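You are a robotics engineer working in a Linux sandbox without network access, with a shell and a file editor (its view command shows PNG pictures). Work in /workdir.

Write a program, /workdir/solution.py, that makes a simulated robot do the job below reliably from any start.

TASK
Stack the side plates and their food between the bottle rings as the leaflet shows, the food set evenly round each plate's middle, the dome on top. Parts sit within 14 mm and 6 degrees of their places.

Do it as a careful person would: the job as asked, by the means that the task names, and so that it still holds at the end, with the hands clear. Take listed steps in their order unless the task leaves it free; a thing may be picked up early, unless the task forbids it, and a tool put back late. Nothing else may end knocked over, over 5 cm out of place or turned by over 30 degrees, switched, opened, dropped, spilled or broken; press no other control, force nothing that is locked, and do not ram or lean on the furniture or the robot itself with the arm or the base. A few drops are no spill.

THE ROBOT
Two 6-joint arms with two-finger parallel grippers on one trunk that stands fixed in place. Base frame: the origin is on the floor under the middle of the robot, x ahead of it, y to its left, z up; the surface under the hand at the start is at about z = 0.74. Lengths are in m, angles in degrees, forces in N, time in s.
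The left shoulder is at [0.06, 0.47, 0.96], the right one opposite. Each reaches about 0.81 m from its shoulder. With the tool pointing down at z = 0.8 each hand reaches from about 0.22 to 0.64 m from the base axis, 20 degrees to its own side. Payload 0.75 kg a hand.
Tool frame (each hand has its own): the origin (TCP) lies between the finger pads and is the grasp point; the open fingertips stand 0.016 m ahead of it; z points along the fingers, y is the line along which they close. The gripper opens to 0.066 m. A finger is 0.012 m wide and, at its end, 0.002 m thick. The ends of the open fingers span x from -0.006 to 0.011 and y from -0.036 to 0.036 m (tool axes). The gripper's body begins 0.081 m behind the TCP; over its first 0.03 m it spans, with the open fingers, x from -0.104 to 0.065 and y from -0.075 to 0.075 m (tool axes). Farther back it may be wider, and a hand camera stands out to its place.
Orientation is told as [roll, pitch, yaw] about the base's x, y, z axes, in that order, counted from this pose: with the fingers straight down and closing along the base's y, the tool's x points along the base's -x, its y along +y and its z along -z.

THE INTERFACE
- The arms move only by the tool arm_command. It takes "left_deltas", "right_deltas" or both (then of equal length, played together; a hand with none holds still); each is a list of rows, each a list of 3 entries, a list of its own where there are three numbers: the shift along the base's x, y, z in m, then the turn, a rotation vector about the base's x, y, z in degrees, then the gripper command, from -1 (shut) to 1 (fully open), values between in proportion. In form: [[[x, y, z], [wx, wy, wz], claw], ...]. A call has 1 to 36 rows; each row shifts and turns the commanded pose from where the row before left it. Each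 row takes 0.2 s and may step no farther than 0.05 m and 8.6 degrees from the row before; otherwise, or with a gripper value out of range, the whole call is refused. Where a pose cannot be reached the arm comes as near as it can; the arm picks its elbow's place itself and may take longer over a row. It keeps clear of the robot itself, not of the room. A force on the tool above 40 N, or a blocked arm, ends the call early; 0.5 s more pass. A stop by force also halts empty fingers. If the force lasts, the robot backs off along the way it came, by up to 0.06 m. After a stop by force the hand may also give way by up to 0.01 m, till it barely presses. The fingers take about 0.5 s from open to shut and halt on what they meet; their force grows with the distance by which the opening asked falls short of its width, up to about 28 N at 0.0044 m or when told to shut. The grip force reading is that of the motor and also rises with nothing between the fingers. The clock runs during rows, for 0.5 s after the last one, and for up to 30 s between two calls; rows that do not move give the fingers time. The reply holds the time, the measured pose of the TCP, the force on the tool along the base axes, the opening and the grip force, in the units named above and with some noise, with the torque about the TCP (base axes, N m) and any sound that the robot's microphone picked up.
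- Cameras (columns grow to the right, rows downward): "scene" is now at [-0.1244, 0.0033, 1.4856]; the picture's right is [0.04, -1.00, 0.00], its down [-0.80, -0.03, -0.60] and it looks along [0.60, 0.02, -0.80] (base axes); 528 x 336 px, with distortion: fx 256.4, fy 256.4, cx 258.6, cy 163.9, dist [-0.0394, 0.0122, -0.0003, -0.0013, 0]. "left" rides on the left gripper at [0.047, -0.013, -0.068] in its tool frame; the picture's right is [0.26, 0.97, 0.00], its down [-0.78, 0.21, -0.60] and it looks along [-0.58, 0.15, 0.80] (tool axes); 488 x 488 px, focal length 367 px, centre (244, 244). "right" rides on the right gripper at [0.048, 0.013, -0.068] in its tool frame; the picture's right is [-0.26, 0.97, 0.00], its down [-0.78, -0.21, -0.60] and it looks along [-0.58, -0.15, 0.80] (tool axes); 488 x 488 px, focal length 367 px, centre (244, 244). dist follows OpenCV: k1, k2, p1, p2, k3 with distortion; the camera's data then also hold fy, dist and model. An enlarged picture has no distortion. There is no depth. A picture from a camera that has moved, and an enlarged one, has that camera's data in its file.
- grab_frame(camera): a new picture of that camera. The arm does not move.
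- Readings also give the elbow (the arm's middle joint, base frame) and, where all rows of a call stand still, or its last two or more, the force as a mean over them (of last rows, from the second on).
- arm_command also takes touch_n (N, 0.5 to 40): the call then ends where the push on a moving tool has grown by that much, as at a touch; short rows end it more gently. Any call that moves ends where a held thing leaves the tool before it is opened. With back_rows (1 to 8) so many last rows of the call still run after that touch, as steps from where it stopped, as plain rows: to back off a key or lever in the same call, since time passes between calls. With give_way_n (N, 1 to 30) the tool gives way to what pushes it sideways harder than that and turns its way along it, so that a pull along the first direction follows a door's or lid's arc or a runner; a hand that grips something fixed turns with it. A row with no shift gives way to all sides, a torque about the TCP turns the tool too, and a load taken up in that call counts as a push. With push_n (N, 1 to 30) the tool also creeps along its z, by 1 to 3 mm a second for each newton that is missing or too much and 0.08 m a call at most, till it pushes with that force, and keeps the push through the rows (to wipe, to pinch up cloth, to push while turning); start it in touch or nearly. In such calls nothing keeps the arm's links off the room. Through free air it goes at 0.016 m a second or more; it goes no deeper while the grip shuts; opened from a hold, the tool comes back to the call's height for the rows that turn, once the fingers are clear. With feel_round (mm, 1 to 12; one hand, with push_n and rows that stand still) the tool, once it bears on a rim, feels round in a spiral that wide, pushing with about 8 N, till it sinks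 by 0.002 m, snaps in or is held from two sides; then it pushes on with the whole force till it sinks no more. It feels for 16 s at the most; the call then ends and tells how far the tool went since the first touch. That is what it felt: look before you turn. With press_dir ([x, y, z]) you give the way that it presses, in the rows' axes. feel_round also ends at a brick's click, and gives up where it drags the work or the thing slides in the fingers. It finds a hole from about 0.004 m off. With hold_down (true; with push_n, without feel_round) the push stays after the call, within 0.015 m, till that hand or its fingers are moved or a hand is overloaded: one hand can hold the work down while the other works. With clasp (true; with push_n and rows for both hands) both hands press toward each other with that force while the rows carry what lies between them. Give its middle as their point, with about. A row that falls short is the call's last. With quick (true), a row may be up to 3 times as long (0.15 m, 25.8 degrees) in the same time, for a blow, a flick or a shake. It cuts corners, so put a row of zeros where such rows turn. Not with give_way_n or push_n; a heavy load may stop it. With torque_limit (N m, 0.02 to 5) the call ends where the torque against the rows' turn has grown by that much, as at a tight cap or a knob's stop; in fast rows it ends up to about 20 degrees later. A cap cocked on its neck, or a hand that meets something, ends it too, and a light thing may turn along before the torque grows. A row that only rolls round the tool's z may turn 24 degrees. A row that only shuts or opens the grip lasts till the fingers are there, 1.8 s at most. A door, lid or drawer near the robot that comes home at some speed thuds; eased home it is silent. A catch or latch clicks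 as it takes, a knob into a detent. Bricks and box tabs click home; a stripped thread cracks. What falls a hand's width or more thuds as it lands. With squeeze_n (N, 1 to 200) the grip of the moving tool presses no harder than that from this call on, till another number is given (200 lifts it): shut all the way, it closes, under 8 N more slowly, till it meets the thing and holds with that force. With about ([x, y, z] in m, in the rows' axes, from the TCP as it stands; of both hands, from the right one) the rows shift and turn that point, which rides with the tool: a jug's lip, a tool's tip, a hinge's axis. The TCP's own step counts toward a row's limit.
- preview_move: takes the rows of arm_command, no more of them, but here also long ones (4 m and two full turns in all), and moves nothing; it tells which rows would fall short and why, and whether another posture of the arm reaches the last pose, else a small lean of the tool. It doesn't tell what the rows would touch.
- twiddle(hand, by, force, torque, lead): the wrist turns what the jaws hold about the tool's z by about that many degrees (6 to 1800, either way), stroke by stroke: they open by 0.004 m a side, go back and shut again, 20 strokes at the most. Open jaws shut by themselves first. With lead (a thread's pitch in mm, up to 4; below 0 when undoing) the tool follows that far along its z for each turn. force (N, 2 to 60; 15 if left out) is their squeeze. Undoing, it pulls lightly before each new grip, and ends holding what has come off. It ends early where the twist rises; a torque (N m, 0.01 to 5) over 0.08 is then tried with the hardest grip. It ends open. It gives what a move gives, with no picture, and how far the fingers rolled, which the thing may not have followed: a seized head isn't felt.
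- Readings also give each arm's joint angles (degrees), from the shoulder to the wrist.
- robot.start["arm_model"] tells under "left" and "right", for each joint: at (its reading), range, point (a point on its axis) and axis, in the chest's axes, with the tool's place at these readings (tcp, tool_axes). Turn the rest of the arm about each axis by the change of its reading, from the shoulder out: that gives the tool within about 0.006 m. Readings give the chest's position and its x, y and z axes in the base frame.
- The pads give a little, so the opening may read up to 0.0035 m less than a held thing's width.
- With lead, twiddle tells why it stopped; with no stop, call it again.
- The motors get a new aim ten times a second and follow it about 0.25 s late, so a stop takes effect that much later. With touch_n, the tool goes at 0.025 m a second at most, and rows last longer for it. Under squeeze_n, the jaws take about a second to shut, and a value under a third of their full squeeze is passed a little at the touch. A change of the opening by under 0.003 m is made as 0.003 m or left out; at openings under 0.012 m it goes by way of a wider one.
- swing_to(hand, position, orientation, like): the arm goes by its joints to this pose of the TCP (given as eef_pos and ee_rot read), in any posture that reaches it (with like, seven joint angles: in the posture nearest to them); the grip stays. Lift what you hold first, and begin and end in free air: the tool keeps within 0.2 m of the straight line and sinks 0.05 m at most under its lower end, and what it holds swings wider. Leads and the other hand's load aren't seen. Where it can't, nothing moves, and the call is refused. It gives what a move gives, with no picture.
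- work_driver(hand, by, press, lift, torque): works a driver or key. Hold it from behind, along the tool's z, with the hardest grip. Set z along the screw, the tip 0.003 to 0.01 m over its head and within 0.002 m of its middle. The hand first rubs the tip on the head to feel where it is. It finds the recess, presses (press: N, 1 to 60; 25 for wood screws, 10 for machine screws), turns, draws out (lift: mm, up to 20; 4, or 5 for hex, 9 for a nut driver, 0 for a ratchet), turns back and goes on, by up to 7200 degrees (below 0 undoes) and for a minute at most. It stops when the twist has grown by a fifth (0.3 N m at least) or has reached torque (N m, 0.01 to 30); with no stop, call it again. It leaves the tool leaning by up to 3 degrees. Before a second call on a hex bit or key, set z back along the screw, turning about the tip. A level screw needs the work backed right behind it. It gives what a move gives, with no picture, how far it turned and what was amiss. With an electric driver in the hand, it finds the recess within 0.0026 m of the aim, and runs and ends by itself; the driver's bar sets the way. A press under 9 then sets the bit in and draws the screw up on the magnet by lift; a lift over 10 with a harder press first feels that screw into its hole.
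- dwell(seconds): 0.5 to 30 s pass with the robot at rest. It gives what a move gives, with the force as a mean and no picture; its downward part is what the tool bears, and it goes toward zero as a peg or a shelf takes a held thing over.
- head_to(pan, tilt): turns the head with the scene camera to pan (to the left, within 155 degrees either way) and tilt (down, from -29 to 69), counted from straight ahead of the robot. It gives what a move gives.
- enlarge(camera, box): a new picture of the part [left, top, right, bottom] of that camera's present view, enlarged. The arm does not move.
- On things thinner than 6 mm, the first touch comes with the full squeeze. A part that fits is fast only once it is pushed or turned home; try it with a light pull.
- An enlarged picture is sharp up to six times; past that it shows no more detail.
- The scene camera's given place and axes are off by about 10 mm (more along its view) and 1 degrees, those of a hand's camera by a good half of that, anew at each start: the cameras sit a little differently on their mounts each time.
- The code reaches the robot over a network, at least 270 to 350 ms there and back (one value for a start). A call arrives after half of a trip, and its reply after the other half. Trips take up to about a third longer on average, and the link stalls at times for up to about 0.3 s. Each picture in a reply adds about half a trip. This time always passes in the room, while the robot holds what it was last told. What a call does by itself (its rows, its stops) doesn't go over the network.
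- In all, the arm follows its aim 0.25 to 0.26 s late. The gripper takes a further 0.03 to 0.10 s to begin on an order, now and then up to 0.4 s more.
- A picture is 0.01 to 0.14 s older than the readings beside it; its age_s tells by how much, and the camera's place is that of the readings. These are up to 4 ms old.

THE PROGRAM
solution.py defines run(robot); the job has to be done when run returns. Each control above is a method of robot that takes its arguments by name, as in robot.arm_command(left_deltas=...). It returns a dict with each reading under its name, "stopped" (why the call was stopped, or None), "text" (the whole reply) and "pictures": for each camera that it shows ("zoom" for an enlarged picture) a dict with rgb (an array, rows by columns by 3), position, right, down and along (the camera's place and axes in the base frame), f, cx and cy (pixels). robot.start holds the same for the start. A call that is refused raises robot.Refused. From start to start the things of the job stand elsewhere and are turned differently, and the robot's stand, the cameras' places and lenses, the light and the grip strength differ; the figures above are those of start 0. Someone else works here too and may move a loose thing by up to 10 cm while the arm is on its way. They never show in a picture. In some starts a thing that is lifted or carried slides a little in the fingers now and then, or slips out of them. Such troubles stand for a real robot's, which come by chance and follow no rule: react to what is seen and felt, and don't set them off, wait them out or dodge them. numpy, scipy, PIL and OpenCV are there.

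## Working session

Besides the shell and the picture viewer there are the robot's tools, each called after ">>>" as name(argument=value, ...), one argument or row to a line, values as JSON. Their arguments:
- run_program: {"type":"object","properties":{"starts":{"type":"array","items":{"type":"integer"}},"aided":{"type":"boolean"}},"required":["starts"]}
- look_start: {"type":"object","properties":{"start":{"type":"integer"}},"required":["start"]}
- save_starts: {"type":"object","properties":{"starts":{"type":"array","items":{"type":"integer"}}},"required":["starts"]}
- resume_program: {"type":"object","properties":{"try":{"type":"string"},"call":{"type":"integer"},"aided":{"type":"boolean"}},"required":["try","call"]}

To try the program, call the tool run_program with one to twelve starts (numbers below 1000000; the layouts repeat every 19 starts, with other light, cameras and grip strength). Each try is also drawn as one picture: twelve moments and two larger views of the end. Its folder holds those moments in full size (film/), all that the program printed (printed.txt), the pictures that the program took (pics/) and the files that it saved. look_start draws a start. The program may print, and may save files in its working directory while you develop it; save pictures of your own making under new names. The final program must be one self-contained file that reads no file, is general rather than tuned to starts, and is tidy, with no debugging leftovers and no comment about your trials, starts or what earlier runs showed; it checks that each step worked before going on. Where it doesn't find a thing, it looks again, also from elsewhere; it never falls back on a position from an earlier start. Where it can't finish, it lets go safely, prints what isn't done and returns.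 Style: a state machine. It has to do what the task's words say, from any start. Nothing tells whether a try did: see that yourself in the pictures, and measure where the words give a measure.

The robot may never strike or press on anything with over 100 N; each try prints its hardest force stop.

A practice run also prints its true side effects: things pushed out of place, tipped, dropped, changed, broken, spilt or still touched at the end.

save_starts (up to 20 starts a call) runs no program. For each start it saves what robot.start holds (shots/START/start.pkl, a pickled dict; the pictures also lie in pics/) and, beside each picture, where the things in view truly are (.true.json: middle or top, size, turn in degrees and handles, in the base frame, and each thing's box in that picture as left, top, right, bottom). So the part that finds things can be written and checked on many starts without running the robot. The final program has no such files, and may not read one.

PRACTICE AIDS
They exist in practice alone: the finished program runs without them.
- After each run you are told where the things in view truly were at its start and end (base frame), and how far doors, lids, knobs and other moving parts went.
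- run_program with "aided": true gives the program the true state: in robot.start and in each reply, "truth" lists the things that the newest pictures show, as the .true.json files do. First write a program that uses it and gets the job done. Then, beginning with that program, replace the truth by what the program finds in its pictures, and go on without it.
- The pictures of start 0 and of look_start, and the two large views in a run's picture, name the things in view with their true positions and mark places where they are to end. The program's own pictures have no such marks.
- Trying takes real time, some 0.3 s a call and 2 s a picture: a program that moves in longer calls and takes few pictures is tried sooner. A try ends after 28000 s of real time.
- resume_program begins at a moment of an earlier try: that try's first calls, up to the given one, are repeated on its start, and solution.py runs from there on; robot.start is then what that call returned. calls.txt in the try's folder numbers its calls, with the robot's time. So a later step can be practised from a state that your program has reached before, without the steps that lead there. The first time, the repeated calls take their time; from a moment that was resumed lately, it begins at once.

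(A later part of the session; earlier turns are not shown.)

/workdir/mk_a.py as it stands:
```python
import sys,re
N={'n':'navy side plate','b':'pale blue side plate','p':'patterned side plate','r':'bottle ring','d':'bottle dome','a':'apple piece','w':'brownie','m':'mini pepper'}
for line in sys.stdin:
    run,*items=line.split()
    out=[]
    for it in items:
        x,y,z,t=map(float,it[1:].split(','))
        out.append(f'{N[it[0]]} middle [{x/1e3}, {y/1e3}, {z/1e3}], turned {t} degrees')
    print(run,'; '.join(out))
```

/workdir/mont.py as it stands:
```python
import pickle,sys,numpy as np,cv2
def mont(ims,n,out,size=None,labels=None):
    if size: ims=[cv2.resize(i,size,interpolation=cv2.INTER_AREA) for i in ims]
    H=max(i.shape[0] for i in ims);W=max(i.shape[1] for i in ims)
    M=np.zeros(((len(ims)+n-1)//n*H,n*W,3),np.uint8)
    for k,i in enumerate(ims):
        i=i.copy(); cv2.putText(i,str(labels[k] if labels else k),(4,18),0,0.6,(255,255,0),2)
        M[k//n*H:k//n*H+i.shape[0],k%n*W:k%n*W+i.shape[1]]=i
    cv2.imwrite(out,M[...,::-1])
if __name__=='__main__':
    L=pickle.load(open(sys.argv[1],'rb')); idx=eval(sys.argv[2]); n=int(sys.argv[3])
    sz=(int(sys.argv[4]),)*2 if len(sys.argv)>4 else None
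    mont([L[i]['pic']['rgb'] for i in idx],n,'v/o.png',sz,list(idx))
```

>>> run_program(
  starts=[266,267,268,269,270,271,272],
)

```text
start 266: the program ran to its end; ended at 1224 s after 670 calls; force stops 0; side effects: none; picture: runs/033_start266/film.png
truly, at the start (base frame, m): navy side plate middle [0.574, -0.143, 0.75], turned -88.0 degrees; pale blue side plate middle [0.58, 0.109, 0.75], turned -91.0 degrees; patterned side plate middle [0.69, -0.382, 0.75], turned -89.0 degrees; bottle ring middle [0.46, 0.328, 0.77], turned -84.0 degrees; bottle ring middle [0.372, 0.134, 0.77], turned -93.0 degrees; bottle dome middle [0.448, -0.439, 0.792], turned 107.0 degrees; apple piece middle [0.407, -0.063, 0.764], turned -93.0 degrees; apple piece middle [0.351, -0.065, 0.764], turned -93.0 degrees; apple piece middle [0.412, -0.147, 0.764], turned -88.0 degrees; brownie middle [0.299, -0.131, 0.758], turned 86.0 degrees; brownie middle [0.433, -0.293, 0.76], turned -157.0 degrees; mini pepper middle [0.354, -0.215, 0.761], turned 6.0 degrees; mini pepper middle [0.311, -0.295, 0.752], turned 112.0 degrees; snack board middle [0.381, -0.154, 0.745], turned -88.0 degrees
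truly, at the end (base frame, m): navy side plate middle [0.536, -0.617, 0.75], turned 170.0 degrees; pale blue side plate middle [0.532, -0.615, 0.816], turned 178.0 degrees; patterned side plate middle [0.536, -0.617, 0.882], turned -137.0 degrees; bottle ring middle [0.533, -0.613, 0.842], turned -89.0 degrees; bottle ring middle [0.534, -0.616, 0.776], turned -89.0 degrees; bottle dome middle [0.537, -0.618, 0.93], turned 90.0 degrees; apple piece middle [0.51, -0.632, 0.76], turned -60.0 degrees; apple piece middle [0.536, -0.588, 0.76], turned -179.0 degrees; brownie middle [0.512, -0.614, 0.825], turned -89.0 degrees; brownie middle [0.556, -0.614, 0.825], turned -90.0 degrees; mini pepper middle [0.559, -0.618, 0.889], turned -90.0 degrees; mini pepper middle [0.516, -0.615, 0.89], turned 89.0 degrees
The stack is complete.

start 267: the program ran to its end; ended at 1287 s after 694 calls; force stops 0; side effects: none; picture: runs/033_start267/film.png
truly, at the start (base frame, m): navy side plate middle [0.608, -0.136, 0.75], turned -98.0 degrees; pale blue side plate middle [0.603, 0.184, 0.75], turned 95.0 degrees; patterned side plate middle [0.594, -0.415, 0.75], turned -97.0 degrees; bottle ring middle [0.392, 0.276, 0.77], turned -88.0 degrees; bottle ring middle [0.383, 0.106, 0.77], turned 93.0 degrees; bottle dome middle [0.388, -0.404, 0.792], turned -79.0 degrees; apple piece middle [0.419, -0.042, 0.764], turned -102.0 degrees; apple piece middle [0.363, -0.035, 0.764], turned -102.0 degrees; apple piece middle [0.411, -0.126, 0.764], turned -97.0 degrees; brownie middle [0.303, -0.105, 0.758], turned -105.0 degrees; brownie middle [0.402, -0.216, 0.763], turned -91.0 degrees; mini pepper middle [0.344, -0.184, 0.761], turned -3.0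 degrees; mini pepper middle [0.339, -0.232, 0.761], turned 0.0 degrees; snack board middle [0.38, -0.128, 0.745], turned -96.0 degrees
truly, at the end (base frame, m): navy side plate middle [0.447, -0.594, 0.75], turned 131.0 degrees; pale blue side plate middle [0.446, -0.592, 0.816], turned -35.0 degrees; patterned side plate middle [0.444, -0.593, 0.882], turned -136.0 degrees; bottle ring middle [0.446, -0.592, 0.842], turned 90.0 degrees; bottle ring middle [0.448, -0.592, 0.776], turned 1.0 degrees; bottle dome middle [0.447, -0.594, 0.93], turned -90.0 degrees; apple piece middle [0.421, -0.608, 0.76], turned -60.0 degrees; apple piece middle [0.445, -0.564, 0.76], turned -180.0 degrees; brownie middle [0.423, -0.592, 0.825], turned -90.0 degrees; mini pepper middle [0.424, -0.596, 0.889], turned 89.0 degrees; mini pepper middle [0.467, -0.594, 0.889], turned -89.0 degrees
approach (bottle ring): the bottle ring is not where it was seen
The stack is complete.

start 268: the program ran to its end; ended at 1368 s after 699 calls; force stops 0; side effects: none; picture: runs/033_start268/film.png
truly, at the start (base frame, m): navy side plate middle [0.579, -0.071, 0.75], turned -4.0 degrees; pale blue side plate middle [0.585, 0.209, 0.75], turned -84.0 degrees; patterned side plate middle [0.572, -0.363, 0.75], turned -94.0 degrees; bottle ring middle [0.379, 0.325, 0.77], turned -117.0 degrees; bottle ring middle [0.384, 0.119, 0.77], turned -98.0 degrees; bottle dome middle [0.383, -0.383, 0.792], turned -94.0 degrees; apple piece middle [0.412, -0.015, 0.764], turned -95.0 degrees; apple piece middle [0.356, -0.015, 0.764], turned -95.0 degrees; apple piece middle [0.414, -0.1, 0.764], turned -90.0 degrees; brownie middle [0.353, -0.1, 0.763], turned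 -90.0 degrees; brownie middle [0.374, -0.229, 0.763], turned 173.0 degrees; mini pepper middle [0.309, -0.213, 0.754], turned -90.0 degrees; mini pepper middle [0.295, -0.057, 0.751], turned -91.0 degrees; snack board middle [0.383, -0.105, 0.745], turned -90.0 degrees
truly, at the end (base frame, m): navy side plate middle [0.472, -0.57, 0.75], turned 172.0 degrees; pale blue side plate middle [0.472, -0.568, 0.816], turned 51.0 degrees; patterned side plate middle [0.47, -0.572, 0.882], turned -133.0 degrees; bottle ring middle [0.471, -0.569, 0.842], turned -90.0 degrees; bottle ring middle [0.469, -0.569, 0.776], turned 90.0 degrees; bottle dome middle [0.473, -0.571, 0.93], turned -90.0 degrees; apple piece middle [0.444, -0.587, 0.76], turned -60.0 degrees; apple piece middle [0.469, -0.539, 0.76], turned -179.0 degrees; brownie middle [0.448, -0.567, 0.825], turned -90.0 degrees; mini pepper middle [0.446, -0.572, 0.89], turned 90.0 degrees; mini pepper middle [0.495, -0.572, 0.889], turned -90.0 degrees
carry (navy plate): stopped in row 16 (right hand): the held thing left the tool; the commanded pose is now the measured one
carry (apple piece): stopped in row 10 (right hand): the held thing left the tool; the commanded pose is now the measured one
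The stack is complete.

start 269: the program ran to its end; ended at 1173 s after 629 calls; force stops 0; side effects: none; picture: runs/033_start269/film.png
truly, at the start (base frame, m): navy side plate middle [0.578, -0.093, 0.75], turned -94.0 degrees; pale blue side plate middle [0.579, 0.137, 0.75], turned -88.0 degrees; patterned side plate middle [0.597, -0.341, 0.75], turned -117.0 degrees; bottle ring middle [0.422, 0.318, 0.77], turned -90.0 degrees; bottle ring middle [0.386, 0.111, 0.77], turned -90.0 degrees; bottle dome middle [0.378, -0.422, 0.792], turned -96.0 degrees; apple piece middle [0.412, -0.065, 0.764], turned -95.0 degrees; apple piece middle [0.356, -0.065, 0.764], turned -95.0 degrees; apple piece middle [0.414, -0.15, 0.764], turned -90.0 degrees; brownie middle [0.353, -0.15, 0.763], turned -90.0 degrees; brownie middle [0.429, -0.264, 0.763], turned -71.0 degrees; mini pepper middle [0.297, -0.166, 0.751], turned 91.0 degrees; mini pepper middle [0.331, -0.276, 0.761], turned -73.0 degrees; snack board middle [0.383, -0.155, 0.745], turned -90.0 degrees
truly, at the end (base frame, m): navy side plate middle [0.539, -0.586, 0.75], turned 173.0 degrees; pale blue side plate middle [0.54, -0.587, 0.816], turned -169.0 degrees; patterned side plate middle [0.541, -0.587, 0.882], turned -153.0 degrees; bottle ring middle [0.539, -0.585, 0.842], turned -89.0 degrees; bottle ring middle [0.537, -0.585, 0.776], turned -179.0 degrees; bottle dome middle [0.54, -0.588, 0.93], turned -180.0 degrees; apple piece middle [0.511, -0.6, 0.76], turned -59.0 degrees; apple piece middle [0.538, -0.555, 0.76], turned -179.0 degrees; brownie middle [0.516, -0.586, 0.825], turned -90.0 degrees; mini pepper middle [0.519, -0.587, 0.889], turned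 89.0 degrees; mini pepper middle [0.564, -0.587, 0.889], turned -91.0 degrees
carry (pale blue plate): stopped in row 5 (right hand): the held thing left the tool; the commanded pose is now the measured one
The stack is complete.

start 270: the program ran to its end; ended at 1211 s after 668 calls; force stops 0; side effects: none; picture: runs/033_start270/film.png
truly, at the start (base frame, m): navy side plate middle [0.591, 0.034, 0.75], turned -71.0 degrees; pale blue side plate middle [0.592, 0.299, 0.75], turned -77.0 degrees; patterned side plate middle [0.589, -0.245, 0.75], turned 77.0 degrees; bottle ring middle [0.384, 0.44, 0.77], turned -87.0 degrees; bottle ring middle [0.378, 0.214, 0.77], turned -89.0 degrees; bottle dome middle [0.379, -0.262, 0.792], turned -85.0 degrees; apple piece middle [0.412, 0.085, 0.764], turned -95.0 degrees; apple piece middle [0.356, 0.085, 0.764], turned -95.0 degrees; apple piece middle [0.414, 0.0, 0.764], turned -90.0 degrees; brownie middle [0.307, 0.008, 0.759], turned 91.0 degrees; brownie middle [0.415, -0.09, 0.763], turned -85.0 degrees; mini pepper middle [0.354, -0.065, 0.761], turned 4.0 degrees; mini pepper middle [0.354, -0.113, 0.761], turned 7.0 degrees; snack board middle [0.383, -0.005, 0.745], turned -90.0 degrees
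truly, at the end (base frame, m): navy side plate middle [0.473, -0.449, 0.75], turned 136.0 degrees; pale blue side plate middle [0.476, -0.45, 0.816], turned 170.0 degrees; patterned side plate middle [0.47, -0.45, 0.882], turned 41.0 degrees; bottle ring middle [0.474, -0.449, 0.776], turned -180.0 degrees; bottle ring middle [0.475, -0.449, 0.842], turned 180.0 degrees; bottle dome middle [0.472, -0.448, 0.93], turned -90.0 degrees; apple piece middle [0.449, -0.464, 0.76], turned -61.0 degrees; apple piece middle [0.472, -0.42, 0.76], turned -179.0 degrees; brownie middle [0.45, -0.45, 0.825], turned 90.0 degrees; mini pepper middle [0.449, -0.45, 0.889], turned 91.0 degrees; mini pepper middle [0.493, -0.449, 0.889], turned -89.0 degrees
The stack is complete.

start 271: the program ran to its end; ended at 1264 s after 693 calls; force stops 0; side effects: none; picture: runs/033_start271/film.png
truly, at the start (base frame, m): navy side plate middle [0.533, 0.007, 0.75], turned -85.0 degrees; pale blue side plate middle [0.556, 0.315, 0.75], turned -84.0 degrees; patterned side plate middle [0.58, -0.26, 0.75], turned -86.0 degrees; bottle ring middle [0.342, 0.386, 0.77], turned -93.0 degrees; bottle ring middle [0.328, 0.217, 0.77], turned -92.0 degrees; bottle dome middle [0.357, -0.218, 0.792], turned -97.0 degrees; apple piece middle [0.351, 0.094, 0.764], turned -96.0 degrees; apple piece middle [0.295, 0.095, 0.764], turned -96.0 degrees; apple piece middle [0.353, 0.01, 0.764], turned -91.0 degrees; brownie middle [0.291, 0.01, 0.763], turned -91.0 degrees; brownie middle [0.366, -0.078, 0.763], turned -64.0 degrees; mini pepper middle [0.292, -0.055, 0.761], turned 3.0 degrees; mini pepper middle [0.292, -0.103, 0.761], turned 6.0 degrees; snack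 board middle [0.321, 0.005, 0.745], turned -90.0 degrees
truly, at the end (base frame, m): navy side plate middle [0.446, -0.455, 0.75], turned 153.0 degrees; pale blue side plate middle [0.445, -0.454, 0.816], turned -161.0 degrees; patterned side plate middle [0.445, -0.456, 0.882], turned -117.0 degrees; bottle ring middle [0.445, -0.453, 0.842], turned 0.0 degrees; bottle ring middle [0.446, -0.455, 0.776], turned -1.0 degrees; bottle dome middle [0.448, -0.457, 0.93], turned 179.0 degrees; apple piece middle [0.42, -0.47, 0.76], turned -60.0 degrees; apple piece middle [0.443, -0.424, 0.76], turned 180.0 degrees; brownie middle [0.419, -0.454, 0.825], turned -91.0 degrees; mini pepper middle [0.427, -0.456, 0.889], turned 90.0 degrees; mini pepper middle [0.468, -0.457, 0.889], turned -90.0 degrees
The stack is complete.

start 272: the program ran to its end; ended at 993 s after 568 calls; force stops 0; side effects: none; picture: runs/033_start272/film.png
truly, at the start (base frame, m): navy side plate middle [0.589, -0.14, 0.75], turned 158.0 degrees; pale blue side plate middle [0.596, 0.132, 0.75], turned -85.0 degrees; patterned side plate middle [0.614, -0.435, 0.75], turned -20.0 degrees; bottle ring middle [0.394, 0.25, 0.77], turned -83.0 degrees; bottle ring middle [0.387, 0.076, 0.77], turned -83.0 degrees; bottle dome middle [0.389, -0.394, 0.792], turned -74.0 degrees; apple piece middle [0.394, -0.053, 0.764], turned -92.0 degrees; apple piece middle [0.338, -0.057, 0.764], turned -92.0 degrees; apple piece middle [0.402, -0.138, 0.764], turned -87.0 degrees; brownie middle [0.34, -0.142, 0.763], turned -87.0 degrees; brownie middle [0.418, -0.265, 0.763], turned -106.0 degrees; mini pepper middle [0.346, -0.207, 0.761], turned 7.0 degrees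; mini pepper middle [0.349, -0.255, 0.761], turned 10.0 degrees; snack board middle [0.37, -0.145, 0.745], turned -86.0 degrees
truly, at the end (base frame, m): navy side plate middle [0.446, -0.593, 0.75], turned 39.0 degrees; pale blue side plate middle [0.445, -0.593, 0.816], turned 150.0 degrees; patterned side plate middle [0.445, -0.594, 0.882], turned -64.0 degrees; bottle ring middle [0.446, -0.59, 0.842], turned 180.0 degrees; bottle ring middle [0.444, -0.592, 0.776], turned 180.0 degrees; bottle dome middle [0.446, -0.595, 0.93], turned -91.0 degrees; apple piece middle [0.42, -0.609, 0.76], turned -60.0 degrees; apple piece middle [0.445, -0.563, 0.76], turned 180.0 degrees; brownie middle [0.423, -0.593, 0.825], turned -90.0 degrees; mini pepper middle [0.424, -0.596, 0.889], turned 89.0 degrees; mini pepper middle [0.469, -0.596, 0.889], turned -91.0 degrees
The stack is complete.
```

```bash
cd /workdir && python3 mk_a.py > a6.txt <<'E'
033_start266 n536,-617,750,0 b532,-615,816,0 p536,-617,882,0 r533,-613,842,-89 r534,-616,776,-89 d537,-618,930,90 a510,-632,760,-60 a536,-588,760,-179 w512,-614,825,-89 w556,-614,825,-90 m559,-618,889,-90 m516,-615,890,89
033_start267 n447,-594,750,0 b446,-592,816,0 p444,-593,882,0 r446,-592,842,90 r448,-592,776,1 d447,-594,930,-90 a421,-608,760,-60 a445,-564,760,-180 w423,-592,825,-90 m424,-596,889,89 m467,-594,889,-89
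033_start268 n472,-570,750,0 b472,-568,816,0 p470,-572,882,0 r471,-569,842,-90 r469,-569,776,90 d473,-571,930,-90 a444,-587,760,-60 a469,-539,760,-179 w448,-567,825,-90 m446,-572,890,90 m495,-572,889,-90
033_start269 n539,-586,750,0 b540,-587,816,0 p541,-587,882,0 r539,-585,842,-89 r537,-585,776,-179 d540,-588,930,-180 a511,-600,760,-59 a538,-555,760,-179 w516,-586,825,-90 m519,-587,889,89 m564,-587,889,-91
033_start270 n473,-449,750,0 b476,-450,816,0 p470,-450,882,0 r474,-449,776,-180 r475,-449,842,180 d472,-448,930,-90 a449,-464,760,-61 a472,-420,760,-179 w450,-450,825,90 m449,-450,889,91 m493,-449,889,-89
033_start271 n446,-455,750,0 b445,-454,816,0 p445,-456,882,0 r445,-453,842,0 r446,-455,776,-1 d448,-457,930,179 a420,-470,760,-60 a443,-424,760,180 w419,-454,825,-91 m427,-456,889,90 m468,-457,889,-90
033_start272 n446,-593,750,0 b445,-593,816,0 p445,-594,882,0 r446,-590,842,180 r444,-592,776,180 d446,-595,930,-91 a420,-609,760,-60 a445,-563,760,180 w423,-593,825,-90 m424,-596,889,89 m469,-596,889,-91
E
python3 vf.py a6.txt v/vf33.png; python3 -c "
import cv2; im=cv2.imread('v/vf33.png'); cv2.imwrite('v/vf33s.png',cv2.resize(im,None,fx=.7,fy=.7,interpolation=cv2.INTER_AREA))"
cat src_032/p*.py | cmp - solution.py && cmp solution.py runs/033_start272/solution.py && echo "final = tested"
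grep -nE "open\(|pickle|truth|json|imread|imwrite|np\.load|np\.save" solution.py; grep -n "print(" solution.py; head -32 solution.py; grep -nEi "#.*(start [0-9]|trial|run [0-9]|earlier)" solution.py
cat runs/032_*/printed.txt runs/033_*/printed.txt | grep -c "left the tool"; grep -l "left the tool" runs/032_*/printed.txt runs/033_*/printed.txt | wc -l
```

```text
033_start266 listed 12: worst 5.0 mm 1 deg | apple q0.86 H5mm/1 1mm/1 1mm/1 | brown q0.73 4mm/0 2mm/1 |
033_start267 listed 11: worst 3.2 mm 1 deg | apple q0.87 H3mm/1 2mm/1 1mm/0 | brown q0.77 H1mm/0 3mm/1 |
033_start268 listed 11: worst 5.5 mm 1 deg | apple q0.87 H5mm/1 2mm/0 2mm/0 | brown q0.74 H0mm/1 2mm/1 |
033_start269 listed 11: worst 4.1 mm 1 deg | apple q0.87 H3mm/0 1mm/0 2mm/1 | brown q0.72 H1mm/2 2mm/3 |
033_start270 listed 11: worst 3.2 mm 1 deg | apple q0.88 H2mm/1 2mm/1 2mm/1 | brown q0.76 H2mm/1 3mm/3 |
033_start271 listed 11: worst 4.1 mm 1 deg | apple q0.88 H1mm/2 1mm/2 1mm/1 | brown q0.75 H3mm/3 2mm/4 |
033_start272 listed 11: worst 3.6 mm 1 deg | apple q0.87 H3mm/1 1mm/2 1mm/0 | brown q0.75 H3mm/1 2mm/2 |
final = tested
2085:                print(f'{state.name.lower()}{subject}: {mishap}')
2495:            print('The stack is complete.')
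2499:            print(f'Not done ({self.trouble}). Still open: {names}.')
"""Builds the leaflet's plate stack: plates, food, bottle rings and the dome.

Things are found by fitting their outlines to the pictures. The same fit calibrates the
cameras and the soft arms. A state machine then moves one part at a time, looking before
each grasp and each release, and checking afterwards where the part has come to rest.
Lengths are in metres, angles in radians, and a pose is a 4 x 4 matrix in the base frame.
"""
import copy
import enum
import itertools
from dataclasses import dataclass, field, replace

import cv2
import numpy as np
from scipy.spatial.transform import Rotation

cv2.setNumThreads(1)

MM = 1e-3
DEG = np.pi / 180
TABLE_Z = 0.74
X, Y, Z = np.eye(3)
DOWN = np.diag([-1.0, 1.0, -1.0])


# ---------------------------------------------------------------- geometry

def rotation(vector):
    return cv2.Rodrigues(np.asarray(vector, float))[0]


def pose(position=(0, 0, 0), axes=np.eye(3)):
7
5
```

View /workdir/v/vf33s.png

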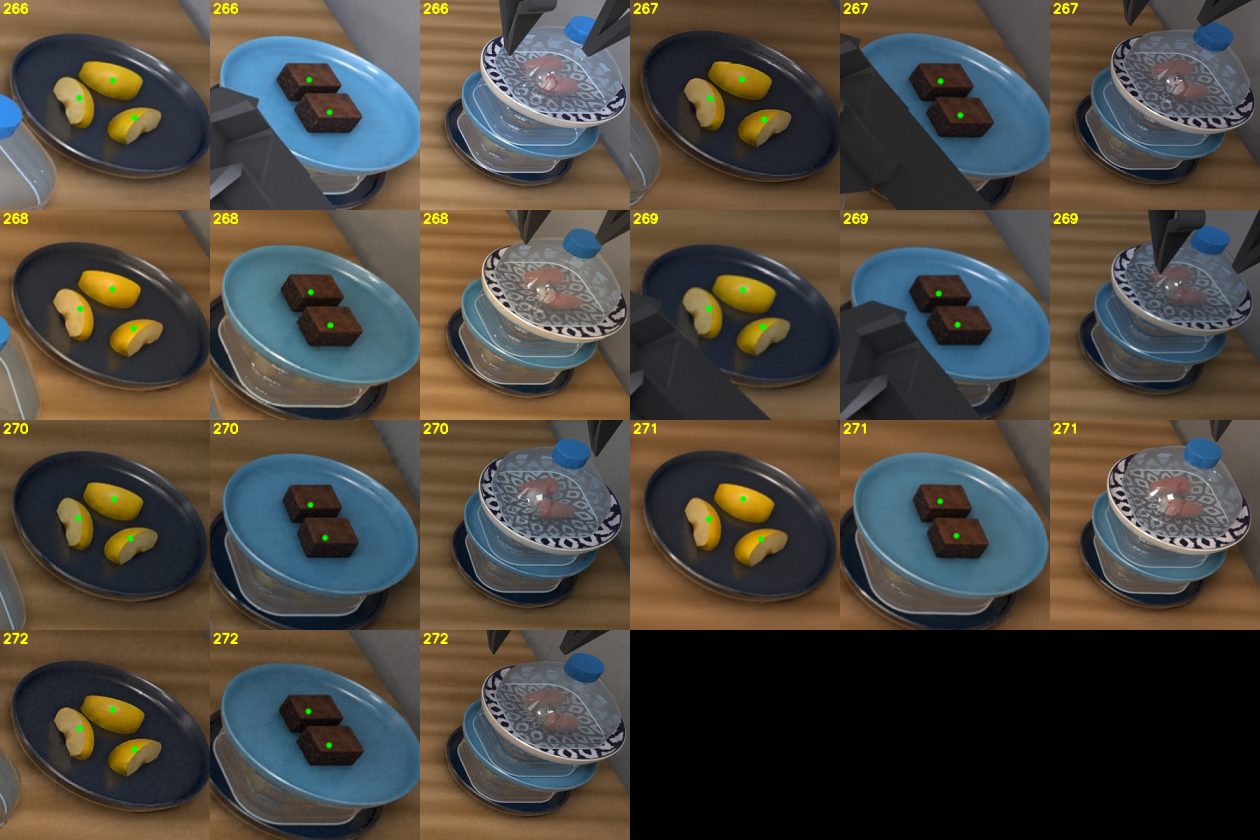

